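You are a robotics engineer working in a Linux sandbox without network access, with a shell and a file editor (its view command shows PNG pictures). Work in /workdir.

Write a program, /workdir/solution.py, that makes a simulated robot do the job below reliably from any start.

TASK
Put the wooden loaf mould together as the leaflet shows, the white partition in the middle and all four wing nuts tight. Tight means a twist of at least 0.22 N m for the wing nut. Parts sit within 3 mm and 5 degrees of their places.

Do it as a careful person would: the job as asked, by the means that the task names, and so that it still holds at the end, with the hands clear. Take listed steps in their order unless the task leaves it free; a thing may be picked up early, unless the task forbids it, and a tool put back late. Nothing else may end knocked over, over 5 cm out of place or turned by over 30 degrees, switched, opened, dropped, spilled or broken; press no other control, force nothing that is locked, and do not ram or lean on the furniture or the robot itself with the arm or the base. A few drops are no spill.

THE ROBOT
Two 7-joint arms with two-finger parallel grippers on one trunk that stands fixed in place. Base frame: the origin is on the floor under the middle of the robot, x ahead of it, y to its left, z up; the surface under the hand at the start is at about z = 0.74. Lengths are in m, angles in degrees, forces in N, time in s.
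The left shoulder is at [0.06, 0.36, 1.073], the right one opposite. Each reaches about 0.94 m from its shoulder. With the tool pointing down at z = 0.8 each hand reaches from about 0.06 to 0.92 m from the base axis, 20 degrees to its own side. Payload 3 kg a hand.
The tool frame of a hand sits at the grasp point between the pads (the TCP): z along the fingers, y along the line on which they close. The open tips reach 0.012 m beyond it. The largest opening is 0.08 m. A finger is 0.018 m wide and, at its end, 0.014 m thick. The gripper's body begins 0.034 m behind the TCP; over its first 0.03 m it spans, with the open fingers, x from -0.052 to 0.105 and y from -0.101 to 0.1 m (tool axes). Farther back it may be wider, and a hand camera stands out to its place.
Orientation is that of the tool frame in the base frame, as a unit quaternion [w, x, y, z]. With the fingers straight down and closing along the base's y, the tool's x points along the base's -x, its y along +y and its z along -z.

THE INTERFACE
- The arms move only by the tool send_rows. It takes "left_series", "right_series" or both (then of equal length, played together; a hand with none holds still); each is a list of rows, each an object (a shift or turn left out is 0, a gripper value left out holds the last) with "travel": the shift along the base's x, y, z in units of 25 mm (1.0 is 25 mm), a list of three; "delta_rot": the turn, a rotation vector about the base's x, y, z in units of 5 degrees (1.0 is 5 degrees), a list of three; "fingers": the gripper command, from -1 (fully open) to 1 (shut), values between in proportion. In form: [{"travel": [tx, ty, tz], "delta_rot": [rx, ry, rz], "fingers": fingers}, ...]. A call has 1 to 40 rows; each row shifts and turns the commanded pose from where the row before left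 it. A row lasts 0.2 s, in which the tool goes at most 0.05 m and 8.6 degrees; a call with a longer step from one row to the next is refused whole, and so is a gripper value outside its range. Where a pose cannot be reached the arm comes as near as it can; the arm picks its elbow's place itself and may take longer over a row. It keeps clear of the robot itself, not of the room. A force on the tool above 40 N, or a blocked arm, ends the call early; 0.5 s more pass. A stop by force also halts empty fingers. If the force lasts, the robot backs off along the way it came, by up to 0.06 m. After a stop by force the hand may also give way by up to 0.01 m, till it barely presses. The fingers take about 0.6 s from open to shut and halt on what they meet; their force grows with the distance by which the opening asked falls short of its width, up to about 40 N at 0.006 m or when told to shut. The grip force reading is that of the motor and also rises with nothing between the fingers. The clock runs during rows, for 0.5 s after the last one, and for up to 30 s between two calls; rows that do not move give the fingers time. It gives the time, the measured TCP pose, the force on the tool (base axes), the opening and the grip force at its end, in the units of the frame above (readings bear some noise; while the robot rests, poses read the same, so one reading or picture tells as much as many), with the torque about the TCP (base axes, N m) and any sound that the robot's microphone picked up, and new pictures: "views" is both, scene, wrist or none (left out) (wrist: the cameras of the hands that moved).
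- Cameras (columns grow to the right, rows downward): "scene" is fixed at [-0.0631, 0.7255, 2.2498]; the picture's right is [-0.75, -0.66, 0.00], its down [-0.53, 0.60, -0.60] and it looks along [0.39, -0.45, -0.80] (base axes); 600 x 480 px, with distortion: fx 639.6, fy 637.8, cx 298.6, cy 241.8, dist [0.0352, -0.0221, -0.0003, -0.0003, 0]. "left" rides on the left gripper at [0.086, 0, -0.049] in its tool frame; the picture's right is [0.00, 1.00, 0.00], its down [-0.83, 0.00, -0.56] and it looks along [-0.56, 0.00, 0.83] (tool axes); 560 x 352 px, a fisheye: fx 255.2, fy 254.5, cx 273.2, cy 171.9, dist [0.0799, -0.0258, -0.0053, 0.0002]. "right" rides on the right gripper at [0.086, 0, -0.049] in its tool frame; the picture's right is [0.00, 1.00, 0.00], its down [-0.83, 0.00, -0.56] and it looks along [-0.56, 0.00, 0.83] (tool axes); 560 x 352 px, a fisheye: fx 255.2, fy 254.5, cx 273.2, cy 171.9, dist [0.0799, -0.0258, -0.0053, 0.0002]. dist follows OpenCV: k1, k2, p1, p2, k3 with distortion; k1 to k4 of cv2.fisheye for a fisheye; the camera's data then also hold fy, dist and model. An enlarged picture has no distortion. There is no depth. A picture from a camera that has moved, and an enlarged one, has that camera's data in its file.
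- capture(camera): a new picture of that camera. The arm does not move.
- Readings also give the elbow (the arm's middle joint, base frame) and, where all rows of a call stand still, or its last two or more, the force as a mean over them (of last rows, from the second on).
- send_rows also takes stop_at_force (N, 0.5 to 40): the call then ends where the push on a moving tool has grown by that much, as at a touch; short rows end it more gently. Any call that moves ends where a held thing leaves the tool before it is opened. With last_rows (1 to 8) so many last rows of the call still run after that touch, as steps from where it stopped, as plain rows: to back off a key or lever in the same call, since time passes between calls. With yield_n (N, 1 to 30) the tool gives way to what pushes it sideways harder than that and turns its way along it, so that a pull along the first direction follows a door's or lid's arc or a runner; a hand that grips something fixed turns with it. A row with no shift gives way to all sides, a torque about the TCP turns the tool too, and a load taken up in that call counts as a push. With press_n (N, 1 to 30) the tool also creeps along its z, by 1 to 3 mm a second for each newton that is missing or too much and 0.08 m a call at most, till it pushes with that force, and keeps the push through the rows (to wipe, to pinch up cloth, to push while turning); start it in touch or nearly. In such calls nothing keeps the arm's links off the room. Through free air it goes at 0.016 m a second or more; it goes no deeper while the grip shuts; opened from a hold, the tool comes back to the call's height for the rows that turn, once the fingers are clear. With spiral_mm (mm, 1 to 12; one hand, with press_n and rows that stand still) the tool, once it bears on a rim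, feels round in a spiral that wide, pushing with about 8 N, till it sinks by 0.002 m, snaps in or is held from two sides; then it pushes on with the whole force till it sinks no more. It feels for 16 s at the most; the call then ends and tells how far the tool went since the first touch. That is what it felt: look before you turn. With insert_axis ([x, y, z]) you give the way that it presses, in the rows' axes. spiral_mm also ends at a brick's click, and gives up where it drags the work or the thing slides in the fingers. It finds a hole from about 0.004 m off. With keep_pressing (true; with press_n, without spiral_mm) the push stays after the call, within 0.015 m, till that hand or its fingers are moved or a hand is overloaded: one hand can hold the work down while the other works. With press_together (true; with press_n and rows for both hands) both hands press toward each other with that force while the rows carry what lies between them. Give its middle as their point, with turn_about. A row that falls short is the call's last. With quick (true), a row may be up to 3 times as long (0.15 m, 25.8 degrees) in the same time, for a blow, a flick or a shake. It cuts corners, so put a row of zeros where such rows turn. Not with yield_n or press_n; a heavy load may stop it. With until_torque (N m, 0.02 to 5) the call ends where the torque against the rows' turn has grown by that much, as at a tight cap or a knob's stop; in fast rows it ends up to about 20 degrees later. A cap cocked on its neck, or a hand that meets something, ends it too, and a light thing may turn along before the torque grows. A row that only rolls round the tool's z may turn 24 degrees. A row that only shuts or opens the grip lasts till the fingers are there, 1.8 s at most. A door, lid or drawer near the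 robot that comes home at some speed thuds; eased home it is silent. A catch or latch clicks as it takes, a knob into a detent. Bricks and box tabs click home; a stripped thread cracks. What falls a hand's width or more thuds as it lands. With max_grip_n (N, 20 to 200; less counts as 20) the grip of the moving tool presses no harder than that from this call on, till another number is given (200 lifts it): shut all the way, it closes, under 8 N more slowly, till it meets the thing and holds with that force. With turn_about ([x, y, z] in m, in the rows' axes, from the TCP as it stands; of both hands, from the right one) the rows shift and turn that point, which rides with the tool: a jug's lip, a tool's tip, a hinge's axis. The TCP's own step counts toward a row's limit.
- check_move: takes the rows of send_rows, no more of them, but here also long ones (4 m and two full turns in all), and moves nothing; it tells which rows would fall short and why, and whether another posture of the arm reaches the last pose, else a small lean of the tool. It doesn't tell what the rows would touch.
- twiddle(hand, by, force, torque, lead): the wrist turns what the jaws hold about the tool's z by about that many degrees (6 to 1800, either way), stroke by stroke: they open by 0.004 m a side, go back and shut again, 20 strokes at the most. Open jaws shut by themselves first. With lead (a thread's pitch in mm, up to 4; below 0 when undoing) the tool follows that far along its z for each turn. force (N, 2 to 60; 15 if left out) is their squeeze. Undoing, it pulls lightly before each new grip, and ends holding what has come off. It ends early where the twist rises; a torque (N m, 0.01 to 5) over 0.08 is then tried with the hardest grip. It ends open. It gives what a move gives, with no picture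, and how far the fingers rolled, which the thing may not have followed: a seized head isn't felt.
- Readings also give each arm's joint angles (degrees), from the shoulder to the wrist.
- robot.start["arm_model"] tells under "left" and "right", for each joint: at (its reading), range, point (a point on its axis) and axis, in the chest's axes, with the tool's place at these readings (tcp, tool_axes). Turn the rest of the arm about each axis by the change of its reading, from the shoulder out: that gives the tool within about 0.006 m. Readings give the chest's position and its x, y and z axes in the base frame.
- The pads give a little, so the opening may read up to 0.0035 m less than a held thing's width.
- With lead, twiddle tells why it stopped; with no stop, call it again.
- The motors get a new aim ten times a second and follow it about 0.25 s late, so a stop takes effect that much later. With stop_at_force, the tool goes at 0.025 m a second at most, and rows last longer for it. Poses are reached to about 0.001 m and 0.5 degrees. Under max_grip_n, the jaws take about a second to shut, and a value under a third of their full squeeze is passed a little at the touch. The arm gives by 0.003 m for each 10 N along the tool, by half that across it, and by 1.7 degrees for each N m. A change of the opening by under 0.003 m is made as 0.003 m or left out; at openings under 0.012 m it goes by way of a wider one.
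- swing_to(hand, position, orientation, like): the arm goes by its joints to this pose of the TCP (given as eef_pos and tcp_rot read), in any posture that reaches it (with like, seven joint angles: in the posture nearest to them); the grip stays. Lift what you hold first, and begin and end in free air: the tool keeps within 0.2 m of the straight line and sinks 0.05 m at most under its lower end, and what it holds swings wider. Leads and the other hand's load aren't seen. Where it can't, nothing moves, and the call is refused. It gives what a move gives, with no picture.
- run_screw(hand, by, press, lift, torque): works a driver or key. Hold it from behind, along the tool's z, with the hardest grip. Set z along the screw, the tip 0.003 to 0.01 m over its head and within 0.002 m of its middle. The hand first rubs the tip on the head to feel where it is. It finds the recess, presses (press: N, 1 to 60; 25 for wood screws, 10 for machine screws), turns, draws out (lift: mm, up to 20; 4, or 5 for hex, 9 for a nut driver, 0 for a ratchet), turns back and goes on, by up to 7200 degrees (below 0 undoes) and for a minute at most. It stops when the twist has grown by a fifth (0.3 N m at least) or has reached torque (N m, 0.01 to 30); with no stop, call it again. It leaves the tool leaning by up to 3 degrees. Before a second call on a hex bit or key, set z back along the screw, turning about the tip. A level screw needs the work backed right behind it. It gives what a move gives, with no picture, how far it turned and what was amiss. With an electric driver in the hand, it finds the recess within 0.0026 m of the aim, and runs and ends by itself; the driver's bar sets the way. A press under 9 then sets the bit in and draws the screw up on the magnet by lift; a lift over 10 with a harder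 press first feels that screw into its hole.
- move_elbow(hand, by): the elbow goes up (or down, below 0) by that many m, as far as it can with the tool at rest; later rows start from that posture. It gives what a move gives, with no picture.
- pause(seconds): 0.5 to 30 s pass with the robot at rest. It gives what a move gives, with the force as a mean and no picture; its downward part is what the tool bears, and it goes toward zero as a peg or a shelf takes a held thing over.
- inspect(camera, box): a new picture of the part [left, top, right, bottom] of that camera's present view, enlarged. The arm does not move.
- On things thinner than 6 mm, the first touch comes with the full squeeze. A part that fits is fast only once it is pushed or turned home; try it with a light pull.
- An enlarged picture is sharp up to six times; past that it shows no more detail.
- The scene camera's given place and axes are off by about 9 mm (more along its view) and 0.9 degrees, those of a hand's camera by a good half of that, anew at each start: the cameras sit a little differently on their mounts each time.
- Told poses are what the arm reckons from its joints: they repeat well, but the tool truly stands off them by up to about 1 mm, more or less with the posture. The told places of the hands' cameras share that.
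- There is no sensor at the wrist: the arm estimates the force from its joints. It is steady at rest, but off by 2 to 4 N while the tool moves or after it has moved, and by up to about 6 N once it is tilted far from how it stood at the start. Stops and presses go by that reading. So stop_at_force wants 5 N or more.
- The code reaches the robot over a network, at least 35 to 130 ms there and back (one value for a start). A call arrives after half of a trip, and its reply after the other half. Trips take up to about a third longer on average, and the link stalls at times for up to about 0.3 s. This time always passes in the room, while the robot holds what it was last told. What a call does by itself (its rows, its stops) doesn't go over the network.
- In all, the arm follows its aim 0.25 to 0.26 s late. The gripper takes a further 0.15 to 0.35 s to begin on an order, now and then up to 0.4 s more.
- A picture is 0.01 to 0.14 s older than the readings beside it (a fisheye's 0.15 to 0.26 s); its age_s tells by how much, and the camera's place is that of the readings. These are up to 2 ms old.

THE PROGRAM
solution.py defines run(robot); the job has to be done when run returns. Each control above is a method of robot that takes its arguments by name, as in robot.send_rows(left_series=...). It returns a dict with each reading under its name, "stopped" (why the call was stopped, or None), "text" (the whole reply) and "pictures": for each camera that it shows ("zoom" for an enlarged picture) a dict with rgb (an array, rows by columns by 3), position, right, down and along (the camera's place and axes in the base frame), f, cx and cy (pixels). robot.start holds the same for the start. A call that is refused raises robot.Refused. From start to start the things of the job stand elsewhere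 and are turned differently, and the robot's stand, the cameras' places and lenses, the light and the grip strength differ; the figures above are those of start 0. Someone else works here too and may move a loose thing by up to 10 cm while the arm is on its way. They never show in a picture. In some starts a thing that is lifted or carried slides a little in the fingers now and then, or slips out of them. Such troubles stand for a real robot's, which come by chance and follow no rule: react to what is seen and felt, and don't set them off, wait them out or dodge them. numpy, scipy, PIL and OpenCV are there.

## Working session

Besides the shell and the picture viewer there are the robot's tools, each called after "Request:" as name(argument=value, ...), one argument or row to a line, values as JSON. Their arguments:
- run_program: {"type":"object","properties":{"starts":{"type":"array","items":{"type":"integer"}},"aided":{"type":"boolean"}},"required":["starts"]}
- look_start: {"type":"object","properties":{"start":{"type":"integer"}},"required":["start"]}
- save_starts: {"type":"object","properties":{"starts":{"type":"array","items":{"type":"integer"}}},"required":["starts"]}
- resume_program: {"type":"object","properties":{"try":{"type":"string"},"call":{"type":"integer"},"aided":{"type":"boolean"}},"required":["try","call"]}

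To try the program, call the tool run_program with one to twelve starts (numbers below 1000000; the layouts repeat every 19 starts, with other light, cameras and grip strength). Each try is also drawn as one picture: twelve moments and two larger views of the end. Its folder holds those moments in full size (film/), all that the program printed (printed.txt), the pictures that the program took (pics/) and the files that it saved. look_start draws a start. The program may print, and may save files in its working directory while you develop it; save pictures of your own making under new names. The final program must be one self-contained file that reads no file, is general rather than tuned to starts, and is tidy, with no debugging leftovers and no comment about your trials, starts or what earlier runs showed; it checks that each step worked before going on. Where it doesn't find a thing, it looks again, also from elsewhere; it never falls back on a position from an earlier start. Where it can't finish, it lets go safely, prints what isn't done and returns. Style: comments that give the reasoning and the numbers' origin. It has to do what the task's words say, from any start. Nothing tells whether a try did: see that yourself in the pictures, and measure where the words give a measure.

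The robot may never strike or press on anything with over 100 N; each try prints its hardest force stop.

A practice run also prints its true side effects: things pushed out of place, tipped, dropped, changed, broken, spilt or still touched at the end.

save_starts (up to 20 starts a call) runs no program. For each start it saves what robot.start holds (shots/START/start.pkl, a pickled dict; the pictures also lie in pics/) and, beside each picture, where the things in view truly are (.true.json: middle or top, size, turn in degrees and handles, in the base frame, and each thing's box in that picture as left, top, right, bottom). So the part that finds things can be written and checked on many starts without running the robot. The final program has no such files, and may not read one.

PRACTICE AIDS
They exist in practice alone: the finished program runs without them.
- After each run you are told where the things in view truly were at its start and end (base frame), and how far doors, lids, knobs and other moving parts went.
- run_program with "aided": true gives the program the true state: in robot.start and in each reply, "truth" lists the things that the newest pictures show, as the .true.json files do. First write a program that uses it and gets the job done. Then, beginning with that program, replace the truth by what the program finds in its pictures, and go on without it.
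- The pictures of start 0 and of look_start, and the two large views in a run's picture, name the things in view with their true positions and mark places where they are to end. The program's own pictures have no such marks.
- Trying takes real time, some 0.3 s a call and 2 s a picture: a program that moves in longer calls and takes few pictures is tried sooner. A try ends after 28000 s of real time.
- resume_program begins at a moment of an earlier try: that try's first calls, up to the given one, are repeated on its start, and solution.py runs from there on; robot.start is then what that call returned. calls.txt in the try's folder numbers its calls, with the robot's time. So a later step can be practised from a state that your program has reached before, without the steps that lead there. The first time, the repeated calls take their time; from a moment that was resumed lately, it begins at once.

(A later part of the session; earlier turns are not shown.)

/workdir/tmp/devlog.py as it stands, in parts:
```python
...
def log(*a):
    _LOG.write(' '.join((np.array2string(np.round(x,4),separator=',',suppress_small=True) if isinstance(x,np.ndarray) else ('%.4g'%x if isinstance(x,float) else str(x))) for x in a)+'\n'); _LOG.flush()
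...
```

Request:
run_program(
  starts=[4,25,34,29],
)

```text
start 4: the program ran to its end; ended at 834 s after 482 calls; force stops 0; side effects: lm nut2 is still touched; picture: runs/020_start4/film.png
truly, at the start (base frame, m): studded base board middle [0.521, -0.084, 0.786], turned 3.0 degrees; grooved side middle [0.447, 0.201, 0.779], turned -97.0 degrees; end wall middle [0.546, 0.231, 0.779], turned -101.0 degrees; grooved side middle [0.479, -0.268, 0.779], turned -6.0 degrees; end wall middle [0.511, -0.349, 0.779], turned -96.0 degrees; loaf partition middle [0.503, -0.418, 0.779], turned -96.0 degrees; wing nut middle [0.584, 0.19, 0.752], turned 23.0 degrees; wing nut middle [0.639, 0.266, 0.752], turned -80.0 degrees; wing nut middle [0.388, -0.308, 0.752], turned -6.0 degrees; wing nut middle [0.405, -0.43, 0.752], turned -98.0 degrees; left mould parts board middle [0.501, 0.209, 0.749], turned -101.0 degrees; right mould parts board middle [0.472, -0.34, 0.749], turned -96.0 degrees; loaf mould leaflet middle [0.801, 0.065, 0.873], turned -94.0 degrees
truly, at the end (base frame, m): studded base board middle [0.478, -0.084, 0.786], turned 2.0 degrees; grooved side middle [0.475, -0.031, 0.79], turned -178.0 degrees; end wall middle [0.381, -0.086, 0.79], turned -178.0 degrees; grooved side middle [0.479, -0.136, 0.79], turned 2.0 degrees; end wall middle [0.573, -0.081, 0.79], turned -178.0 degrees; loaf partition middle [0.477, -0.083, 0.79], turned -178.0 degrees; wing nut middle [0.358, -0.036, 0.833], turned -127.0 degrees; wing nut middle [0.639, 0.267, 0.752], turned -80.0 degrees; wing nut middle [0.387, -0.307, 0.856], turned -8.0 degrees; wing nut middle [0.406, -0.431, 0.752], turned -98.0 degrees; right mould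 parts board middle [0.473, -0.34, 0.749], turned -96.0 degrees
there is no place to set a nut down; looking again
there is no place to set a nut down; looking again
there is no place to set a nut down; looking again
there is no place to set a nut down; looking again
there is no place to set a nut down; looking again
there is no place to set a nut down; looking again
there is no place to set a nut down; looking again
there is no place to set a nut down; looking again
there is no place to set a nut down; looking again
there is no place to set a nut down; looking again
there is no place to set a nut down; looking again
there is no place to set a nut down; looking again
there is no place to set a nut down; looking again
there is no place to set a nut down
not done: 3 nuts not tight

start 25: the program ran to its end; ended at 2090 s after 1358 calls; force stops 0; side effects: none; picture: runs/020_start25/film.png
truly, at the start (base frame, m): studded base board middle [0.673, -0.067, 0.786], turned -141.0 degrees; grooved side middle [0.605, 0.179, 0.779], turned -169.0 degrees; end wall middle [0.678, 0.261, 0.779], turned -83.0 degrees; grooved side middle [0.663, -0.298, 0.779], turned 0.0 degrees; end wall middle [0.703, -0.375, 0.779], turned -90.0 degrees; loaf partition middle [0.703, -0.445, 0.779], turned -90.0 degrees; wing nut middle [0.478, 0.217, 0.748], turned -81.0 degrees; wing nut middle [0.475, 0.262, 0.748], turned -8.0 degrees; wing nut middle [0.512, -0.39, 0.752], turned 51.0 degrees; wing nut middle [0.701, -0.485, 0.75], turned 46.0 degrees; right mould parts board middle [0.663, -0.37, 0.749], turned -90.0 degrees; left mould parts board middle [0.642, 0.226, 0.749], turned -83.0 degrees
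truly, at the end (base frame, m): studded base board middle [0.629, -0.07, 0.786], turned -137.0 degrees; grooved side middle [0.593, -0.032, 0.79], turned -138.0 degrees; end wall middle [0.699, -0.005, 0.79], turned -137.0 degrees; grooved side middle [0.664, -0.108, 0.79], turned 43.0 degrees; end wall middle [0.557, -0.134, 0.79], turned -137.0 degrees; loaf partition middle [0.628, -0.07, 0.79], turned 43.0 degrees; wing nut middle [0.478, 0.217, 0.748], turned -81.0 degrees; wing nut middle [0.475, 0.262, 0.748], turned -8.0 degrees; wing nut middle [0.507, -0.112, 0.838], turned 95.0 degrees; wing nut middle [0.577, -0.188, 0.839], turned -12.0 degrees
a nut has come off its stud; looking again
a nut is not where it seemed to be; looking again
a nut is not where it seemed to be; looking again
the nut slipped out of the fingers; looking again
the nut slipped out of the fingers; looking again
a nut is not where it seemed to be; looking again
a nut is not where it seemed to be; looking again
a nut is not where it seemed to be; looking again
a nut is not where it seemed to be; looking again
a nut is not where it seemed to be; looking again
a nut is not where it seemed to be; looking again
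a nut is not where it seemed to be; looking again
a nut is not where it seemed to be; looking again
not done: 4 nuts not tight

start 34: the program ran to its end; ended at 9424 s after 6280 calls; force stops 0; side effects: none; picture: runs/020_start34/film.png
truly, at the start (base frame, m): studded base board middle [0.53, 0.145, 0.786], turned 14.0 degrees; grooved side middle [0.491, 0.34, 0.779], turned -168.0 degrees; end wall middle [0.56, 0.445, 0.779], turned -81.0 degrees; grooved side middle [0.504, -0.122, 0.779], turned 11.0 degrees; end wall middle [0.508, -0.198, 0.779], turned -81.0 degrees; loaf partition middle [0.519, -0.267, 0.779], turned -81.0 degrees; wing nut middle [0.366, 0.374, 0.746], turned 158.0 degrees; wing nut middle [0.469, 0.432, 0.752], turned -28.0 degrees; wing nut middle [0.347, -0.246, 0.752], turned 15.0 degrees; wing nut middle [0.385, -0.314, 0.752], turned -155.0 degrees; right mould parts board middle [0.468, -0.199, 0.749], turned -81.0 degrees; left mould parts board middle [0.525, 0.409, 0.749], turned -81.0 degrees; loaf mould leaflet middle [0.848, 0.067, 0.873], turned -88.0 degrees
truly, at the end (base frame, m): studded base board middle [0.523, 0.141, 0.786], turned 12.0 degrees; grooved side middle [0.511, 0.193, 0.79], turned -168.0 degrees; end wall middle [0.616, 0.164, 0.79], turned 13.0 degrees; grooved side middle [0.535, 0.092, 0.79], turned 12.0 degrees; end wall middle [0.429, 0.122, 0.79], turned -167.0 degrees; loaf partition middle [0.523, 0.141, 0.79], turned -167.0 degrees; wing nut middle [0.367, 0.375, 0.747], turned 158.0 degrees; wing nut middle [0.627, 0.217, 0.833], turned 31.0 degrees; wing nut middle [0.419, 0.065, 0.839], turned -57.0 degrees; wing nut middle [0.436, -0.015, 0.75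], turned -180.0 degrees; left mould parts board middle [0.525, 0.409, 0.749], turned -81.0 degrees
the nut slipped out of the fingers; looking again
a nut does not go onto its stud; looking again
a nut does not go onto its stud; looking again
a nut does not go onto its stud; looking again
a nut does not go onto its stud; looking again
a nut does not go onto its stud; looking again
a nut does not go onto its stud; looking again
a nut does not go onto its stud; looking again
a nut does not go onto its stud; looking again
a nut does not go onto its stud; looking again
a nut does not go onto its stud; looking again
a nut does not go onto its stud; looking again
a nut does not go onto its stud; looking again
not done: 3 nuts not tight

start 29: the program ran to its end; ended at 2422 s after 1493 calls; force stops 0; side effects: none; picture: runs/020_start29/film.png
truly, at the start (base frame, m): studded base board middle [0.622, -0.049, 0.786], turned 89.0 degrees; grooved side middle [0.463, 0.139, 0.779], turned -113.0 degrees; end wall middle [0.615, 0.29, 0.779], turned -90.0 degrees; grooved side middle [0.602, -0.286, 0.779], turned -13.0 degrees; end wall middle [0.624, -0.37, 0.779], turned -103.0 degrees; loaf partition middle [0.609, -0.438, 0.779], turned -103.0 degrees; wing nut middle [0.707, 0.279, 0.752], turned 21.0 degrees; wing nut middle [0.703, 0.329, 0.752], turned 153.0 degrees; wing nut middle [0.455, -0.161, 0.746], turned -19.0 degrees; wing nut middle [0.533, -0.377, 0.752], turned 30.0 degrees; left mould parts board middle [0.574, 0.26, 0.749], turned -90.0 degrees; right mould parts board middle [0.586, -0.356, 0.749], turned -103.0 degrees
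truly, at the end (base frame, m): studded base board middle [0.621, -0.049, 0.786], turned 88.0 degrees; grooved side middle [0.569, -0.049, 0.79], turned -92.0 degrees; end wall middle [0.623, 0.046, 0.79], turned -91.0 degrees; grooved side middle [0.673, -0.051, 0.79], turned 89.0 degrees; end wall middle [0.618, -0.145, 0.79], turned 89.0 degrees; loaf partition middle [0.62, -0.05, 0.79], turned -91.0 degrees; wing nut middle [0.677, 0.068, 0.839], turned -149.0 degrees; wing nut middle [0.573, 0.07, 0.839], turned -11.0 degrees; wing nut middle [0.566, -0.166, 0.833], turned 16.0 degrees; wing nut middle [0.67, -0.168, 0.839], turned -169.0 degrees
the nut slipped out of the fingers; looking again
the nut slipped out of the fingers; looking again
a nut is not where it seemed to be; looking again
the nut slipped out of the fingers; looking again
a nut is not where it seemed to be; looking again
a nut is not where it seemed to be; looking again
a nut is not where it seemed to be; looking again
a nut is not where it seemed to be; looking again
a nut is not where it seemed to be; looking again
a nut is not where it seemed to be; looking again
a nut is not where it seemed to be; looking again
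a nut is not where it seemed to be; looking again
a nut is not where it seemed to be; looking again
not done: 3 nuts not tight
```

```bash
cd /workdir; grep -v '^   \[k' runs/020_start29/log.txt | sed -n '/CHECKPOINT walls/,$p' | cut -c1-200 | head -150
```

```text
CHECKPOINT walls t 304.1
   travel t 312.6 [ 0.33,-0.52, 1.08] off 0.4 0.3 elbow 0.02 sunk -0.00 q7 -2 
   travel t 352.6 [0.33,0.52,1.08] off 0.7 0.3 elbow 0.01 sunk 0.00 q7 2 
mould [ 0.6227,-0.0505, 0.7394] 0.6431
   in place side [-0.2723, 0.1109,-0.4819] 0.673
   in place side [ 0.0667,-0.2602, 0.088 ] 0.7159
   in place partition [ 1.1531, 0.1654,-0.188 ] 0.6654
   in place end wall [ 0.4533,-0.2912, 0.3187] 0.6359
   in place end wall [-0.2074, 0.2441,-0.043 ] 0.7363
found base [ 0.6227,-0.0505, 0.7394] 88.58 0.6295
found side [ 0.6745,-0.0518, 0.7568] 88.58 0.686
found side [ 0.5706,-0.0492, 0.7561] -91.42 0.6859
found partition [ 0.6225,-0.0505, 0.7564] 178.6 0.6523
found end wall [ 0.6202,-0.1465, 0.7565] 178.6 0.6387
found end wall [0.6249,0.0454,0.7564] 178.6 0.5839
found leaflet [ 0.8789,-0.0769, 0.831 ] -90.43 1
found board [ 0.5867,-0.357 , 0.74  ] -12.79 0.6826
found board [0.5746,0.26  ,0.74  ] -0.1695 0.6653
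spots [([0.708, 0.284], 0.21), ([0.458, -0.16], 0.2), ([0.532, -0.372], 0.18), ([0.702, 0.326], 0.17), ([0.486, -0.328], 0.12), ([0.47, 0.324], 0.11), ([0.47, -0.396], 0.11)]
CHECKPOINT nuts2 t 388
NUT [ 0.458,-0.16 , 0.742] [-0.118, 0.052, 0.083] right 388
   travel t 405.5 [ 0.458,-0.16 , 0.855] off 0.2 0.3 elbow 0.00 sunk -0.00 q7 -1 
   find [0.4, 0.44, 0.63, 0.64]
   support 0.647
study right [ 0.4554,-0.1617, 0.7459] tilt 98 roll 11 settled 0.2
   pick lean 40 cost 23 True [ 13., 12., 10.,148.,106., 28., 30.]
   travel t 425.1 [ 0.4535,-0.1674, 0.8253] off 0.4 0.2 elbow 0.01 sunk 0.00 q7 -1 
   down err [-0.0191, 0.7354,-0.2381] [-3.3,-0.7, 1.8] None
   pinched t=432.5 [ 0.4535,-0.1674, 0.7552] F [-2.5,-3. , 3. ] T [ 0.22,-0.28, 0.01] op 0.0347 q7 12 
   find [0.45, 0.48, 0.7, 0.73]
   nut hold [-5.56  ,-0.0678, 8.1445] [-0.2332,-0.0678,-0.1187] [0.2,0.7,0.5] tilt 98 0.7335 op 0.0344 False
   set down [ 0.4536,-0.3759, 0.7658] tilt 22 lean 36 [ -10.,  10.,  -3., 148.,  54.,  46.,-149.]
   travel t 443 [ 0.4536,-0.3759, 0.8358] off 0.6 0.4 elbow 0.01 sunk -0.00 q7 2 
   down err [ 0.4843,-0.7067,-0.24  ] [-3.4,-0.5, 2.3] None
   travel t 453.9 [ 0.4542,-0.3691, 0.855 ] off 0.2 0.3 elbow 0.00 sunk -0.00 q7 0 
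   find [0.22, 0.25, 0.53, 0.53]
   support 0.5385
study right [ 0.4546,-0.373 , 0.7558] tilt 0 roll 0 settled 0.2
   travel t 469.2 [ 0.4546,-0.373 , 0.8352] off 0.8 0.4 elbow 0.01 sunk 0.00 q7 1 
   down err [ 0.4285,-0.1129,-0.8   ] [-1. ,-0.3,-0.3] None
   pinched t=476.9 [ 0.4549,-0.3732, 0.7644] F [-0.8,-1.3, 0.1] T [ 0.2 ,-0.15, 0.16] op 0.0347 q7 84 
   travel t 484.4 [ 0.5678,-0.1412, 0.8755] off 0.5 0.3 elbow 0.06 sunk 0.01 q7 12 
   refit [-0.4009, 0.1212, 0.3674] [ 0.01,-0.01,-0.11] 0.535 402
   touch t=489.5 [ 0.5682,-0.1404, 0.8406] F [-1.1, 0.4,-1.4] T [ 0.  ,-0.22, 0.07] op 0.0347 q7 -2 stopped in row 10 (r
   pressed t=490.5 [ 0.5676,-0.1412, 0.8406] F [-1.4, 0.3, 1.5] T [ 0.  ,-0.22, 0.09] op 0.0347 q7 -2 
   find [0.74, 0.75, 0.76, 0.76]
   nut hold [ 0.3686,-0.0302, 2.5539] [ 0.0944,-0.0302,-1.0478] [0.2,0.9,0.2] tilt 1 0.7585 op 0.0347 False
   stud [0.759 ,0.4847,0.0078] 0.7123 28 [0.42, 0.5]
   over err [-0.172 , 0.3931,-0.1   ]
   touch t=497.5 [ 0.567 ,-0.1657, 0.8463] F [-1. , 0.2,-0.7] T [ 0. ,-0.4, 0.1] op 0.0347 q7 -5 stopped in row 7 (ri
   pressed t=498.5 [ 0.567 ,-0.1657, 0.8463] F [-1.6, 0.3, 1.6] T [ 0.  ,-0.33, 0.09] op 0.0347 q7 -5 
   height 5.7
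   rolled back -195 t=501.7 [ 0.5669,-0.1674, 0.8459] F [-6.1,-2.8, 0.6] T [ 0.19,-0.35, 0.06] op 0.0115 q7 -181 
   rolled on 310 t=506.7 [ 0.5674,-0.1671, 0.8452] F [ 0.8,-5. , 1. ] T [ 0.21,-0.22,-0.01] op 0.0115 q7 99 
   travel t 512.3 [ 0.5671,-0.1666, 0.87  ] off 0.5 0.1 elbow 0.01 sunk 0.00 q7 2 
   grip -89..-15 t=518.2 [ 0.5678,-0.1663, 0.8394] F [ 0.1,-1.5,-2.9] T [ 0.23,-0.19,-0.06] op 0.0328 q7 18 
   stroke 310 t=519.7 [ 0.5664,-0.1662, 0.8401] F [-1.1, 0.8,-3. ] T [-0.02,-0.13, 0.14] op 0.0129 q7 44 stopped in row 3 (right hand): the held thing left the tool;
      twist [0.05,0.06,0.04,0.06] q7 49 [-0.7, 0.6,-2.1] 0.0129
      twist [-0.06,-0.06,-0.07,-0.06] q7 53 [-1.6,-2.2,-2.8] 0.0129
      twist [-0.09,-0.09,-0.1 ,-0.09] q7 58 [-4.8,-3.5,-1.1] 0.0129
      twist [0.02,0.02,0.  ,0.01] q7 62 [-4. ,-4.4, 1.8] 0.0129
      twist [0.05,0.06,0.05,0.04] q7 67 [-3.8,-2.4,-1. ] 0.0129
      twist [0.09,0.09,0.09,0.07] q7 71 [-2.7,-3.3,-3.1] 0.0129
      twist [0.02,0.03,0.03,0.03] q7 71 [ 0.4,-1.8,-2.3] 0.0448
   grip -10..15 t=559.0 [ 0.5667,-0.1668, 0.84  ] F [-0.4,-3.9,-0.2] T [ 0.32,-0.01, 0.03] op 0.0129 q7 62 
   stroke 362 t=560.0 [ 0.5661,-0.1675, 0.8402] F [-2.8,-3.7,-0.5] T [ 0.17,-0.17,-0.07] op 0.0129 q7 85 
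   grip -180..0 t=565.1 [ 0.5659,-0.1668, 0.8399] F [-3.1,-2.5,-0.9] T [ 0.22,-0.08,-0.07] op 0.0129 q7 -77 
   stroke 385 t=569.7 [ 0.5659,-0.1649, 0.8394] F [-2.3, 2. ,-2. ] T [ 0.24,-0.23,-0.02] op 0.0129 q7 85 
   grip -180..0 t=574.8 [ 0.5667,-0.1662, 0.8403] F [-2.5,-2.1,-2.4] T [ 0.18,-0.33,-0.04] op 0.0126 q7 -77 
   stroke 547 t=577.4 [ 0.5664,-0.1658, 0.8401] F [-1.5, 0.9,-1. ] T [ 0.05,-0.26, 0.12] op 0.0126 q7 84 
   grip -180..0 t=582.9 [ 0.5668,-0.1665, 0.8401] F [ 0.4,-1.3, 0. ] T [ 0.19,-0.09,-0.05] op 0.0126 q7 -77 
   stroke 708 t=586.3 [ 0.5664,-0.1656, 0.84  ] F [-4.4, 1.8,-0.6] T [ 0.23,-0.29, 0.1 ] op 0.0126 q7 84 
   grip -180..0 t=591.6 [ 0.5668,-0.1661, 0.8405] F [-2.1,-1.6,-0.5] T [ 0.16,-0.31, 0.  ] op 0.0123 q7 -77 
   stroke 869 t=594.2 [ 0.5666,-0.1659, 0.8403] F [-1.5,-0.7,-0.5] T [ 0.11,-0.17,-0.11] op 0.0123 q7 84 
   grip -180..0 t=599.3 [ 0.5668,-0.1661, 0.8403] F [-1.6,-0.7,-1.3] T [ 0.2 ,-0.31,-0.01] op 0.0123 q7 -77 
   stroke 1030 t=603.1 [ 0.5666,-0.1657, 0.84  ] F [-1.4, 1.2, 0.5] T [ 0.01,-0.27, 0.14] op 0.0123 q7 83 
   grip -180..0 t=607.9 [ 0.5667,-0.1659, 0.8402] F [-1.6,-0.1,-3. ] T [-0.03,-0.24,-0.06] op 0.0123 q7 -78 
   stroke 1191 t=611.7 [ 0.5667,-0.1658, 0.84  ] F [-2.2,-1.4,-0.4] T [ 0.32,-0.38, 0.1 ] op 0.0120 q7 84 
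   grip -180..0 t=617.0 [ 0.5666,-0.1657, 0.8404] F [-1.9,-0.6,-2.8] T [ 0.16,-0.42, 0.  ] op 0.0120 q7 -77 
   stroke 1352 t=624.0 [ 0.5668,-0.166 , 0.8403] F [-2.7,-1.2,-3.1] T [ 0.24,-0.25,-0.04] op 0.0120 q7 84 
   grip -180..0 t=629.1 [ 0.5668,-0.1662, 0.84  ] F [-1.5,-2.3,-1.3] T [ 0.28,-0.3 , 0.05] op 0.0120 q7 -77 
   stroke 1513 t=637.3 [ 0.5664,-0.1656, 0.8398] F [-1.8,-1.7, 0.9] T [ 0.18,-0.22, 0.01] op 0.0118 q7 84 
   grip -180..0 t=642.6 [ 0.5667,-0.1659, 0.8403] F [-2.3,-0.4,-0.2] T [-0.08,-0.24, 0.18] op 0.0118 q7 -77 
   stroke 1674 t=649.2 [ 0.5666,-0.1658, 0.84  ] F [-0.4, 0.4, 0.4] T [-0.01,-0.27,-0.1 ] op 0.0118 q7 84 
   grip -180..0 t=654.5 [ 0.5665,-0.166 , 0.84  ] F [-1.6,-0.9,-2.6] T [ 0.11,-0.33, 0.18] op 0.0118 q7 -78 
   stroke 1835 t=661.1 [ 0.5664,-0.1658, 0.8398] F [-2.4,-1. ,-0.3] T [ 0.05,-0.34,-0.06] op 0.0118 q7 84 
   grip -180..0 t=665.9 [ 0.5665,-0.1662, 0.8404] F [-3. ,-0.4,-1.3] T [ 0.11,-0.46,-0.07] op 0.0115 q7 -77 
   stroke 1996 t=671.7 [ 0.5668,-0.1656, 0.8413] F [-0.8, 0.2,-2.6] T [ 0.09,-0.34,-0.04] op 0.0118 q7 -13 stopped in row 14 (right hand): the torque grew by the amoun
      twist [-0.01,-0.01,-0.01,-0.01] q7 -8 [0.1,0. ,0.9] 0.0118
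      twist [-0.04,-0.04,-0.06,-0.06] q7 -4 [-0.8,-0.4, 1. ] 0.0115
      twist [-0.04,-0.04,-0.05,-0.03] q7 1 [-2.1,-0.2, 2.5] 0.0112
      twist [0.16,0.16,0.16,0.15] q7 5 [-1.9,-1.5, 2. ] 0.0112
      twist [0.1 ,0.09,0.09,0.1 ] q7 9 [-0.2, 0.5, 1.9] 0.0112
      twist [0.16,0.16,0.14,0.15] q7 14 [-3.1,-1. , 1.4] 0.0112
      twist [0.13,0.14,0.12,0.06] q7 18 [-2.2,-1.4, 4.4] 0.0112
      twist [0.32,0.27,0.24,0.27] q7 23 [-3.1, 0.1, 2.5] 0.0112
      twist [0.3 ,0.3 ,0.27,0.27] q7 27 [-2.5,-0.3, 3. ] 0.0115
      twist [0.37,0.3 ,0.3 ,0.28] q7 32 [-4.3,-3.1, 5.7] 0.0115
      twist [0.4 ,0.37,0.36,0.33] q7 36 [-2.3, 0. , 2.8] 0.0115
      twist [0.43,0.42,0.39,0.39] q7 40 [-2.3,-0.5, 1.4] 0.0118
      twist [0.02,0.03,0.03,0.02] q7 41 [-3. ,-1.2,-0.7] 0.0445
TIGHT 5.873 740.2
NUT [ 0.532,-0.372, 0.742] [-0.118,-0.052, 0.083] right 741.4
   travel t 744.9 [ 0.532,-0.372, 0.855] off 1.1 0.5 elbow 0.02 sunk 0.00 q7 5 
   find [0.32, 0.44, 0.6, 0.63]
   support 0.6303
study right [ 0.533 ,-0.3769, 0.7518] tilt 117 roll 1 settled 0.1
   pick lean -31 cost 27 True [ -10.,  22.,   1., 127.,  28.,  56.,-151.]
   travel t 761.1 [ 0.5348,-0.3799, 0.8328] off 0.5 0.3 elbow 0.10 sunk 0.02 q7 16 
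   down err [-0.2739, 0.342 ,-1.8972] [-1.5,-0.3,-2.4] None
   pinched t=768.6 [ 0.5346,-0.3797, 0.761 ] F [-1.4, 0.9,-1.9] T [ 0.02,-0.32, 0.04] op 0.0347 q7 -134 
   find [0.37, 0.43, 0.73, 0.73]
   nut hold [ 6.0411,-0.0289, 9.2444] [-0.6995,-0.0289, 0.1747] [-0. , 0.8,-0.5] tilt 116 0.7384 op 0.0347 False
   set down [ 0.5066,-0.4312, 0.7626] tilt 28 lean 57 [-25., 26., -2.,128., 53., 71., 24.]
   travel t 778.4 [ 0.5066,-0.4312, 0.8326] off 0.4 0.4 elbow 0.02 sunk 0.00 q7 2 
   down err [ 0.3218,-0.2208,-0.5573] [ 0.2,-0.5, 0.3] None
   travel t 791 [ 0.5069,-0.4226, 0.855 ] off 0.1 0.2 elbow 0.01 sunk -0.00 q7 2 
   find [0.26, 0.28, 0.32, 0.57]
   support 0.5698
study right [ 0.507 ,-0.4279, 0.7561] tilt 1 roll 0 settled 0.0
   travel t 806.7 [ 0.507 ,-0.428 , 0.8352] off 0.1 0.3 elbow 0.03 sunk 0.00 q7 8 
   down err [-0.1348,-0.5392,-0.5   ] [-0.5,-2. ,-1.8] None
   pinched t=814.2 [ 0.507 ,-0.4282, 0.7638] F [-0.1,-2.4, 0.1] T [ 0.17,-0.18, 0.03] op 0.0347 q7 -85 
   travel t 821 [ 0.6718,-0.1433, 0.876 ] off 0.3 0.5 elbow 0.04 sunk 0.01 q7 8 
   refit [-0.6252,-0.5416, 0.4553] [ 0.01, 0.05,-0.04] 0.463 335
   touch t=826.3 [ 0.6715,-0.1443, 0.8406] F [-1.4,-1.6,-1.8] T [ 0.23,-0.32, 0.13] op 0.0347 q7 -82 stopped in row 10 (r
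   pressed t=827.3 [ 0.6716,-0.1442, 0.8405] F [-1.6,-1.6, 0.7] T [ 0.22,-0.32, 0.13] op 0.0347 q7 -82 
   find [0.49, 0.51, 0.61, 0.63]
   nut hold [-0.9719,-0.0855, 2.7096] [-0.7243,-0.0855,-0.2898] [-0.6, 0.5,-0.3] tilt 0 0.6387 op 0.0347 False
   stud [-0.5686, 1.4863, 0.0016] 0.8058 28 [0.48, 0.53]
   over err [-0.1286, 0.4006,-0.3   ]
   touch t=834.1 [ 0.6701,-0.1694, 0.8462] F [ 0.5,-0.2, 1. ] T [ 0.1 ,-0.17, 0.  ] op 0.0347 q7 -84 stopped in row 7 (ri
   pressed t=835.2 [ 0.6701,-0.1694, 0.8462] F [ 0. ,-0.5, 3.5] T [ 0.09,-0.17, 0.01] op 0.0347 q7 -84 
   height 5.7
Traceback (most recent call last):
  File "solution.py", line 1948, in run
    job.carry_on()
    ~~~~~~~~~~~~^^
  File "solution.py", line 1934, in carry_on
    self.put_nut()
    ~~~~~~~~~~~~^^
  File "solution.py", line 1896, in put_nut
    self.screw_on(arm, nut, seat)
    ~~~~~~~~~~~~~^^^^^^^^^^^^^^^^
  File "solution.py", line 1805, in screw_on
    arm.send(arm.roll_rows(back, 18) + [row(), row(-0.0007 * Z)])  # as much as the thread will draw it down
    ~~~~~~~~^^^^^^^^^^^^^^^^^^^^^^^^^^^^^^^^^^^^^^^^^^^^^^^^^^^^^
  File "solution.py", line 910, in send
    stopped = self.call('send_rows', **{self.name + '_series': rows[i:i + 40]}, **options)
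  File "solution.py", line 905, in call
```

```bash
cd /workdir && cat > tmp/lg.sh <<'EOF'
#!/bin/bash
# compact log: tmp/lg.sh RUNDIR [from-pattern]
grep -v '^   \[k\|^  File\|^    [a-z~^]\|^     *[~^]\|^Traceback\|   travel t\|^found\|^   in place\|^   find ' runs/$1/log.txt | sed -n "/${2:-.}/,\$p" | sed 's/ T \[[^]]*\]//' | cut -c1-170
EOF
chmod +x tmp/lg.sh; tmp/lg.sh 020_start29 'height 5.7' | grep -v 'twist\|  grip \|stroke' | sed -n '20,90p'
```

```text
   pressed t=827.3 [ 0.6716,-0.1442, 0.8405] F [-1.6,-1.6, 0.7] op 0.0347 q7 -82 
   nut hold [-0.9719,-0.0855, 2.7096] [-0.7243,-0.0855,-0.2898] [-0.6, 0.5,-0.3] tilt 0 0.6387 op 0.0347 False
   stud [-0.5686, 1.4863, 0.0016] 0.8058 28 [0.48, 0.53]
   over err [-0.1286, 0.4006,-0.3   ]
   touch t=834.1 [ 0.6701,-0.1694, 0.8462] F [ 0.5,-0.2, 1. ] op 0.0347 q7 -84 stopped in row 7 (ri
   pressed t=835.2 [ 0.6701,-0.1694, 0.8462] F [ 0. ,-0.5, 3.5] op 0.0347 q7 -84 
   height 5.7
<run_path>.Lost: the nut slipped out of the fingers

mould [ 0.6223,-0.0505, 0.7393] 0.6289
spots [([0.708, 0.284], 0.21), ([0.7, 0.326], 0.17), ([0.486, -0.328], 0.11), ([0.47, 0.324], 0.11), ([0.47, -0.394], 0.11), ([0.47, 0.254], 0.1), ([0.646, -0.378], 0.08)
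CHECKPOINT nuts3 t 922.4
NUT [0.7  ,0.326,0.742] [0.118,0.052,0.083] left 922.4
   support 0.5637
study left [0.7041,0.3285,0.7517] tilt 98 roll 10 settled 0.4
   pick lean 51 cost 17 True [-18., 56., 13., 73., 29., 85., 44.]
   down err [ 0.1515, 0.0301,-0.3414] [-2.2,-0.4, 4.2] None
   pinched t=967.7 [0.7082,0.3363,0.7608] F [-2.3,-0.1, 4.7] op 0.0339 q7 39 
   nut hold [-3.7407, 0.1614, 8.4071] [ 0.9538, 0.1614,-0.6976] [-3.1,-4.4,-3. ] tilt 93 0.7702 op 0.0339 False
   set down [0.7018,0.3487,0.7669] tilt 10 lean 33 [ -14.,  38.,   9., 102.,  36.,  51.,-122.]
   down err [-0.188 ,-0.2797,-0.1632] [-0.8,-0.9, 2.8] None
   support 0.5717
study left [0.7018,0.3432,0.7558] tilt 0 roll 0 settled 0.2
   down err [-0.2755, 0.1919,-0.5   ] [ 0.1,-0.2, 0.7] None
   pinched t=1011.5 [0.7016,0.3434,0.7645] F [-0.1,-0.5, 0.8] op 0.0347 q7 -67 
   refit [-0.6797, 0.3756, 0.3511] [-0.04, 0.01,-0.18] 0.6038 367
   touch t=1022.7 [0.5726,0.0439,0.8415] F [-1.5, 0.2, 0.4] op 0.0347 q7 -52 stopped in row 9 (le
   pressed t=1023.7 [0.5726,0.0439,0.8415] F [-1.8, 0.4, 3.1] op 0.0347 q7 -52 
   nut hold [-0.5511, 0.1038, 3.4567] [-0.3272, 0.1038,-0.2443] [ 0.5,-0.4, 0.7] tilt 0 0.7324 op 0.0347 False
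   stud [0.3796,0.1928,0.0012] 0.6733 28 [0.46, 0.6]
   over err [ 0.0422,-0.3087,-0.1   ]
   touch t=1030.7 [0.5732,0.0704,0.847 ] F [-1.1,-0.5, 0.6] op 0.0347 q7 -54 stopped in row 6 (le
   pressed t=1031.6 [0.5732,0.0705,0.847 ] F [-1.4, 0. , 3.1] op 0.0347 q7 -54 
   height 5.5
<run_path>.Lost: the nut slipped out of the fingers

mould [ 0.6222,-0.0505, 0.7393] 0.6173
spots [([0.708, 0.284], 0.21), ([0.47, 0.324], 0.12), ([0.486, -0.328], 0.11), ([0.47, -0.396], 0.11), ([0.47, 0.256], 0.1), ([0.644, -0.378], 0.08), ([0.588, 0.292], 0.0
CHECKPOINT nuts4 t 1118
NUT [0.47 ,0.324,0.742] [0.118,0.052,0.083] left 1118
   support 0.1037
<run_path>.Lost: a nut is not where it seemed to be

mould [ 0.6223,-0.0506, 0.7394] 0.6157
spots [([0.706, 0.284], 0.21), ([0.486, -0.328], 0.11), ([0.47, -0.396], 0.11), ([0.47, 0.256], 0.1), ([0.578, -0.428], 0.07), ([0.372, 0.224], 0.06), ([0.376, 0.194], 0.
CHECKPOINT nuts5 t 1238
NUT [0.706,0.284,0.742] [ 0.118,-0.052, 0.083] left 1238
   support 0.588
study left [0.7084,0.2798,0.7516] tilt 98 roll -12 settled 0.6
   pick lean 46 cost 24 True [ 24., 56., -9., 71.,-27., 85.,-42.]
   down err [ 0.4294,-0.1248,-0.5954] [-0.3, 0.3, 2.1] None
   pinched t=1287.8 [0.7114,0.2725,0.7608] F [-0.5, 0.7, 3.7] op 0.0344 q7 -37 
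   nut hold [-5.0345,-0.05  , 9.6556] [-0.5208,-0.05  , 0.9894] [-0.6, 1.6,-3.2] tilt 100 0.6595 op 0.0344 False
   set down [0.7086,0.2637,0.7672] tilt 18 lean 36 [  -2.,  57.,   8.,  65.,  12.,  89.,-150.]
   down err [ 0.5187,-0.2671,-0.118 ] [-2.2, 0.8, 3.1] None
   support 0.5581
study left [0.705 ,0.2615,0.7559] tilt 1 roll -1 settled 0.1
   down err [ 0.6396,-0.1386,-1.4   ] [-0.6,-0.3, 0.6] None
   pinched t=1331.8 [0.7056,0.2615,0.7638] F [-0.3,-0.2, 0.6] op 0.0347 q7 27 
   refit [-0.7928, 0.2272, 0.2825] [0.04,0.01,0.12] 0.5879 403
   touch t=1343.8 [0.6763,0.0396,0.8409] F [-0.2,-0.2, 0.5] op 0.0347 q7 -11 stopped in row 10 (l
   pressed t=1344.8 [0.6763,0.0396,0.8409] F [-0.9, 0. , 2.7] op 0.0347 q7 -11 
   nut hold [-0.4769, 0.3066, 3.5198] [-1.0577, 0.3066, 0.5176] [0.6,0.7,0.9] tilt 1 0.643 op 0.0347 False
   stud [0.1801,1.5062,0.0058] 0.6101 28 [0.55, 0.56]
   over err [-0.3511,-0.0407,-0.2   ]
   touch t=1352.0 [0.6767,0.067 ,0.8467] F [-0.9,-0.2, 1.1] op 0.0347 q7 -14 stopped in row 7 (le
   pressed t=1353.0 [0.6767,0.0671,0.8467] F [ 1.7,-1.4, 1.9] op 0.0347 q7 -14 
   height 5.8
<run_path>.Lost: the nut slipped out of the fingers

mould [ 0.6224,-0.0498, 0.7394] 0.6106
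```

```bash
cd /workdir && tmp/lg.sh 020_start4 'CHECKPOINT walls' | grep -v 'twist\|  grip \|stroke' | head -60; echo; tmp/lg.sh 020_start4 | sed -n '1,/CHECKPOINT walls/p' | grep -v 'refit\|groove\|shut' | head -70
```

```text
CHECKPOINT walls t 340.6
   elbow 0.04 q7 6 351.5 (np.float64(0.0007280109889281851), np.float64(0.2330602647512236))
mould [ 0.4786,-0.0839, 0.7392] 0.6352
spots [([0.584, 0.196], 0.23), ([0.64, 0.27], 0.22), ([0.412, -0.43], 0.21), ([0.372, -0.316], 0.18), ([0.412, 0.292], 0.11), ([0.398, 0.226], 0.11), ([0.362, -0.392], 0.
CHECKPOINT nuts2 t 428.8
NUT [0.584,0.196,0.742] [-0.118, 0.052, 0.083] left 428.8
   support 0.6159
study left [0.5845,0.191 ,0.7519] tilt 98 roll -11 settled 0.2
   pick lean 46 cost 18 True [ 28., 42., -0., 94.,-27., 83.,-26.]
   down err [ 0.0003, 0.4434,-0.0564] [-1.6, 1.9, 2.8] None
   pinched t=476.4 [0.5877,0.1842,0.761 ] F [-1.6, 3.4, 2.6] op 0.0342 q7 -20 
   nut hold [-5.6813, 0.1987, 8.6531] [-0.6717, 0.1987,-0.0142] [ 0.8, 2.8,-0.5] tilt 101 0.7106 op 0.0342 False
   set down [0.582 ,0.285 ,0.7661] tilt 19 lean 36 [  -8.,  28.,   7., 117.,  32.,  59.,-143.]
   down err [-0.0802, 0.2929,-0.1879] [ 0.1,-0.2, 3.2] None
   support 0.571
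study left [0.5804,0.2817,0.756 ] tilt 1 roll -0 settled 0.1
   down err [ 0.0569, 0.0165,-0.5   ] [-0.2, 1.5,-0.3] None
   pinched t=521.8 [0.5805,0.2818,0.7647] F [-0.4, 1.3,-0.2] op 0.0346 q7 56 
   refit [-0.1351, 0.1052, 0.5832] [-0.03, 0.05, 0.24] 0.4708 355
   touch t=533.6 [ 0.3846,-0.0365, 0.8401] F [-0.2, 0.4, 0. ] op 0.0346 q7 61 stopped in row 10 (l
   pressed t=534.6 [ 0.3846,-0.0365, 0.8401] F [-0.5, 1. , 2. ] op 0.0346 q7 61 
   nut hold [-1.4849, 0.1278, 2.842 ] [-1.5487, 0.1278,-1.0579] [ 0.2,-0.8, 0. ] tilt 1 0.7485 op 0.0346 False
   stud [ 2.4664, 0.3504,-0.0038] 0.7049 28 [0.53, 0.55]
   over err [-0.3128,-0.2315,-0.3   ]
   touch t=541.9 [ 0.3589,-0.038 , 0.846 ] F [-0.3, 0.9, 0. ] op 0.0346 q7 63 stopped in row 8 (le
   pressed t=543.0 [ 0.3589,-0.038 , 0.846 ] F [-0.8, 1.8, 2.5] op 0.0346 q7 63 
   height 5.9
   rolled back -45 t=544.6 [ 0.3595,-0.0381, 0.8459] F [-0.1, 2.5, 4.4] op 0.0115 q7 105 
   rolled on 305 t=549.6 [ 0.3596,-0.038 , 0.845 ] F [1.8,4.5,2.2] op 0.0115 q7 -172 
TIGHT 5.755 762.7
NUT [ 0.372,-0.316, 0.742] [-0.118,-0.052, 0.083] left 763.9
   support 0.6263
study left [ 0.3874,-0.3083, 0.7521] tilt 117 roll -1 settled -0.2
   pick lean 4 cost 52 True [ 56., 55., 13., 70.,-14., 60.,-25.]
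   down err [ 0.4894, 0.212 ,-0.1122] [0.5,2.4,1.6] None
   pinched t=791.3 [ 0.3874,-0.3076, 0.7588] F [-0.2, 0.9, 3.1] op 0.0346 q7 -21 
   nut hold [-4.7575, 0.0585, 7.7841] [ 0.8352, 0.0585,-0.9097] [ 1.1,-3.3, 1.6] tilt 113 0.773 op 0.0346 False
<run_path>.Trouble: there is no place to set a nut down

<run_path>.Trouble: there is no place to set a nut down

<run_path>.Trouble: there is no place to set a nut down

<run_path>.Trouble: there is no place to set a nut down

<run_path>.Trouble: there is no place to set a nut down

<run_path>.Trouble: there is no place to set a nut down

<run_path>.Trouble: there is no place to set a nut down

<run_path>.Trouble: there is no place to set a nut down

<run_path>.Trouble: there is no place to set a nut down

<run_path>.Trouble: there is no place to set a nut down

<run_path>.Trouble: there is no place to set a nut down

<run_path>.Trouble: there is no place to set a nut down

fix left [-0.0037, 0.004 , 0.0014,-0.007 ,-0.0073, 0.0062] 1269
fix right [-0.0006, 0.0021,-0.0022,-0.0018, 0.0088,-0.0038] 889
mould [ 0.5208,-0.0838, 0.7387] 0.6376
spots [([0.584, 0.196], 0.24), ([0.642, 0.268], 0.22), ([0.412, -0.43], 0.22), ([0.372, -0.316], 0.17), ([0.412, 0.292], 0.12), ([0.398, 0.226], 0.12), ([0.362, -0.39], 0
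side right [0.   ,0.   ,0.053] 0.04 0.748
   hold [ 0.2615,-0.099 ,-0.5913] [-0.07,-0.66,-0.02] 0.904 34 op 0.0241 1
   hold [-0.0378,-0.0275,-0.2239] [-0.02,-0.24, 0.02] 0.7879 34 op 0.0241 1
   push 1.3 t=135.2 [ 0.5235,-0.1352, 0.8093] F [-2. ,-0.3,-2.4] op 0.0241 q7 -152 stopped in row 18 (r
want 0.03849 0.001299 [-0.043, 0.   , 0.   ]
side left [0.   ,0.   ,0.053] 0.04 1.123
   hold [-0.4515, 0.0821, 0.5498] [ 0.06, 0.37,-0.07] 0.7229 33 op 0.0241 1
   hold [ 0.036 ,-0.0148,-0.165 ] [-0.01,-0.21,-0.03] 0.6952 33 op 0.0241 1
   push 0.6 t=190.7 [ 0.479 ,-0.0324, 0.8101] F [-1.3, 1.7,-2.8] op 0.0241 q7 -136 stopped in row 18 (l
want 0.003255 0.003255 [0.,0.,0.]
end wall right [0.   ,0.   ,0.053] 0.026 0.8497
   elbow 0.02 q7 3 204.7 (np.float64(0.0006403124237434484), np.float64(0.12203797145278707))
   elbow 0.05 q7 13 211.7 (np.float64(0.00030890017683144497), np.float64(0.3395078426238171))
   hold [ 0.0521, 0.0076,-2.2106] [ 0.12,-1.44,-0.14] 0.7635 52 op 0.0097 1
   hold [-0.6951, 0.0834, 0.7585] [0.02,0.17,0.03] 0.6568 52 op 0.0097 1
   push 1.4 t=243.1 [ 0.5752,-0.0804, 0.8096] F [ 6.3, 0.3,-1.5] op 0.0097 q7 -27 stopped in row 14 (r
end wall left [0.   ,0.   ,0.053] 0.026 1.09
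   elbow 0.03 q7 4 255.4 (np.float64(0.001187434208703848), np.float64(0.6524344185144005))
   hold [-1.5031, 0.1059, 1.389 ] [ 0.16, 0.05,-0.11] 0.6885 56 op 0.0097 1
   hold [-0.7929, 0.0111, 0.4236] [ 0.06, 0.46,-0.09] 0.7159 56 op 0.0097 1
   push -2.4 t=289.1 [ 0.3829,-0.0874, 0.8094] F [3.7,0.2,0.9] op 0.0097 q7 -19 stopped in row 13 (l
partition right [0.   ,0.   ,0.053] 0.026 0.7589
   elbow 0.06 q7 14 306 (np.float64(0.00031704444303013704), np.float64(0.21794875987137655))
   hold [ 1.3203,-0.0636,-2.1706] [ 0.09,-0.75,-0.21] 0.7425 52 op 0.0097 1
   hold [ 0.0252,-0.1189, 0.6274] [-0.13, 0.94, 0.14] 0.8144 54 op 0.0097 1
   push 0.3 t=337.9 [ 0.4788,-0.0836, 0.8089] F [ 1. ,-1.7, 1.7] op 0.0097 q7 -20 stopped in row 13 (r
CHECKPOINT walls t 340.6
```

```bash
cd /workdir && tmp/lg.sh 020_start25 'CHECKPOINT walls' | grep -v 'twist' | head -90
```

```text
CHECKPOINT walls t 321.6
   elbow 0.02 q7 2 331.9 (np.float64(0.0007681145747868774), np.float64(0.2656773272922871))
mould [ 0.6319,-0.0609, 0.74  ] 0.645
spots [([0.474, 0.266], 0.23), ([0.512, -0.386], 0.21), ([0.692, -0.484], 0.16), ([0.482, 0.21], 0.16), ([0.53, 0.278], 0.11), ([0.558, -0.362], 0.11), ([0.558, -0.432], 
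CHECKPOINT nuts2 t 404.1
NUT [ 0.512,-0.386, 0.742] [-0.118, 0.052, 0.083] right 404.1
   support 0.6264
study right [ 0.5131,-0.3894, 0.7527] tilt 98 roll 12 settled -0.6
   pick lean -27 cost 12 True [  -9.,  19.,  -1., 131.,  22.,  53.,-169.]
   down err [-0.1338,-0.1105,-1.2876] [1. ,0. ,0.1] None
   pinched t=445.7 [ 0.5148,-0.3922, 0.761 ] F [1. ,1.1,0.5] op 0.0346 q7 -168 
   nut hold [ 6.1652,-0.0087, 6.8667] [ 0.4077,-0.0087,-1.078 ] [-0.2, 0.2, 0.8] tilt 98 0.7596 op 0.0346 False
   set down [ 0.5302,-0.3251, 0.7614] tilt 18 lean 54 [   6.,  15.,   5., 147.,-126.,  42., -20.]
   down err [0.2505,0.1821,1.6686] [-0.4,-0.6, 1.5] stopped in row 6 (ri
   support 0.5372
study right [ 0.5364,-0.3279, 0.7563] tilt 1 roll 0 settled -0.2
   down err [-0.4062,-0.1698,-0.8   ] [0.3,0.3,0.8] None
   pinched t=493.3 [ 0.5366,-0.3285, 0.7644] F [0.2,1.4,1.2] op 0.0346 q7 -142 
   refit [ 0.155 ,-0.4233, 0.3541] [ 0.  ,-0.01,-0.01] 0.6127 452
   touch t=505.4 [ 0.5273,-0.0779, 0.8409] F [0.4,0.6,1.4] op 0.0346 q7 -48 stopped in row 9 (ri
   pressed t=506.3 [ 0.5274,-0.0779, 0.8409] F [0.1,0.2,3.5] op 0.0346 q7 -48 
   nut hold [0.3323,0.0424,2.5411] [ 0.6806, 0.0424,-1.0615] [0.8,0.2,0.9] tilt 1 0.7414 op 0.0348 False
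   stud [0.5831,2.0519,0.0005] 0.4517 28 [0.34, 0.4]
   over err [ 0.1173,-0.3106,-0.1   ]
   touch t=512.8 [ 0.5078,-0.0929, 0.847 ] F [ 1.2, 0.3,-0.2] op 0.0348 q7 -49 stopped in row 6 (ri
   pressed t=513.8 [ 0.5077,-0.0929, 0.847 ] F [ 0.5,-0.1, 2.7] op 0.0348 q7 -49 
   height 6.1
   rolled back -150 t=516.5 [ 0.5072,-0.095 , 0.8472] F [-3. ,-7.5, 6.6] op 0.0116 q7 -186 
   rolled on 310 t=521.5 [ 0.5067,-0.095 , 0.8464] F [-0.8,-6.8, 4.7] op 0.0116 q7 99 
   grip 0..70 t=533.8 [ 0.5066,-0.0929, 0.8393] F [-1.8, 2.4, 0.8] op 0.0338 q7 12 
   stroke 310 t=535.4 [ 0.5072,-0.094 , 0.839 ] F [0.9,1.8,1. ] op 0.0329 q7 53 stopped in row 3 (right hand): the torque grew by the amount
   grip -190..-20 t=599.6 [ 0.5081,-0.0938, 0.84  ] F [5.6,1.4,0.8] op 0.0232 q7 -70 
   stroke 401 t=603.8 [ 0.5085,-0.0932, 0.839 ] F [ 0.2,-0.6, 0.4] op 0.0232 q7 86 stopped in row 10 (right hand): the torque grew by the amoun
   grip -190..-25 t=638.0 [ 0.5066,-0.0904, 0.8406] F [-4.2, 6. , 3.2] op 0.0043 q7 -64 
<run_path>.Lost: a nut has come off its stud

mould [ 0.6286,-0.0689, 0.7398] 0.6434
spots [([0.476, 0.264], 0.22), ([0.694, -0.484], 0.17), ([0.482, 0.21], 0.16), ([0.558, -0.364], 0.12), ([0.53, 0.278], 0.12), ([0.538, 0.208], 0.11), ([0.558, -0.432], 0
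CHECKPOINT nuts3 t 719.9
NUT [ 0.558,-0.364, 0.742] [-0.118, 0.052, 0.083] right 719.9
   support 0.1085
<run_path>.Lost: a nut is not where it seemed to be

mould [ 0.6285,-0.0689, 0.7399] 0.6367
spots [([0.476, 0.264], 0.22), ([0.694, -0.484], 0.17), ([0.48, 0.216], 0.17), ([0.558, -0.432], 0.11), ([0.53, 0.278], 0.11), ([0.538, 0.208], 0.11), ([0.67, -0.372], 0.
CHECKPOINT nuts4 t 825.2
NUT [ 0.558,-0.432, 0.742] [-0.118, 0.052, 0.083] right 825.2
   support 0.1245
<run_path>.Lost: a nut is not where it seemed to be

mould [ 0.6285,-0.0687, 0.74  ] 0.6343
spots [([0.474, 0.266], 0.22), ([0.482, 0.216], 0.16), ([0.692, -0.484], 0.16), ([0.53, 0.278], 0.12), ([0.538, 0.21], 0.1), ([0.726, -0.372], 0.08), ([0.668, -0.376], 0.
CHECKPOINT nuts5 t 932.2
NUT [ 0.692,-0.484, 0.742] [-0.118,-0.052, 0.083] right 932.2
   support 0.5581
study right [ 0.7016,-0.4844, 0.7506] tilt 124 roll 12 settled -1.3
   pick lean 33 cost -1 False [  8., 37.,-16.,109.,-44., 32.,-72.]
   down err [ 0.4984,-0.3734,-0.0959] [-0.5,-0.7, 2.8] None
   pinched t=970.3 [ 0.704 ,-0.479 , 0.7618] F [ 0.3,-1. , 2.7] op 0.0281 q7 -58 
   set down [ 0.596 ,-0.4593, 0.762 ] tilt 106 lean 54 [-28., 36.,  3.,110., 49., 72., 34.]
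   down err [-0.014 , 0.2928,-0.4344] [2.2,0.4,1.5] None
   support 0.6175
study right [ 0.5994,-0.4507, 0.7527] tilt 99 roll -10 settled -0.7
   pick lean -20 cost 16 True [  9., 23.,-20.,135.,-34.,  9., 73.]
   down err [0.184 ,0.1557,0.5004] [ 0.9,-0.9, 2.4] None
   pinched t=1015.8 [ 0.5984,-0.4491, 0.7611] F [-0.2,-0.7, 3.7] op 0.0343 q7 82 
   nut hold [5.8426,0.0043,7.3698] [-0.1826, 0.0043,-0.8566] [-2. , 0.3, 0.7] tilt 98 0.6897 op 0.0343 False
   set down [ 0.6005,-0.4583, 0.7622] tilt 25 lean 54 [-28., 36.,  4.,109., 49., 72., 34.]
<run_path>.Lost: the nut slipped out of the fingers

mould [ 0.6286,-0.069 , 0.7398] 0.6345
spots [([0.476, 0.264], 0.22), ([0.632, -0.496], 0.17), ([0.48, 0.214], 0.16), ([0.53, 0.278], 0.11), ([0.538, 0.208], 0.11), ([0.722, -0.38], 0.08), ([0.668, -0.378], 0.
CHECKPOINT nuts6 t 1104
NUT [ 0.632,-0.496, 0.742] [-0.118,-0.052, 0.083] right 1104
   support 0.5317
study right [ 0.6344,-0.503 , 0.7506] tilt 1 roll 1 settled -0.5
   down err [-0.069 , 0.1484,-0.2   ] [-0.3, 0.4, 4.2] None
   pinched t=1149.5 [ 0.6342,-0.5029, 0.7591] F [1.2,0.5,3. ] op 0.0348 q7 -148 
   refit [-0.1944, 0.6148, 0.3806] [-0.01,-0.03, 0.03] 0.5575 425
   touch t=1161.6 [ 0.5955,-0.1689, 0.8421] F [0.9,0.3,0.8] op 0.0348 q7 -61 stopped in row 9 (ri
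   pressed t=1162.6 [ 0.5955,-0.1689, 0.8421] F [0.4,0.2,3.1] op 0.0348 q7 -61 
   nut hold [-0.1749,-0.0273, 3.3177] [-0.3094,-0.0273,-0.9823] [0.1,0. ,0.3] tilt 0 0.7253 op 0.0348 False
   stud [ 0.0929,-0.3794, 0.0021] 0.7443 28 [0.41, 0.6]
   over err [ 0.1935, 0.1767,-0.2   ]
   touch t=1169.2 [ 0.5762,-0.1875, 0.8479] F [-0.1, 0.8,-0.8] op 0.0348 q7 -62 stopped in row 6 (ri
   pressed t=1170.1 [ 0.5762,-0.1875, 0.8479] F [-0.8, 0.5, 1.8] op 0.0348 q7 -62 
   height 5.8
<run_path>.Lost: the nut slipped out of the fingers

mould [ 0.629 ,-0.0688, 0.7399] 0.6293
```

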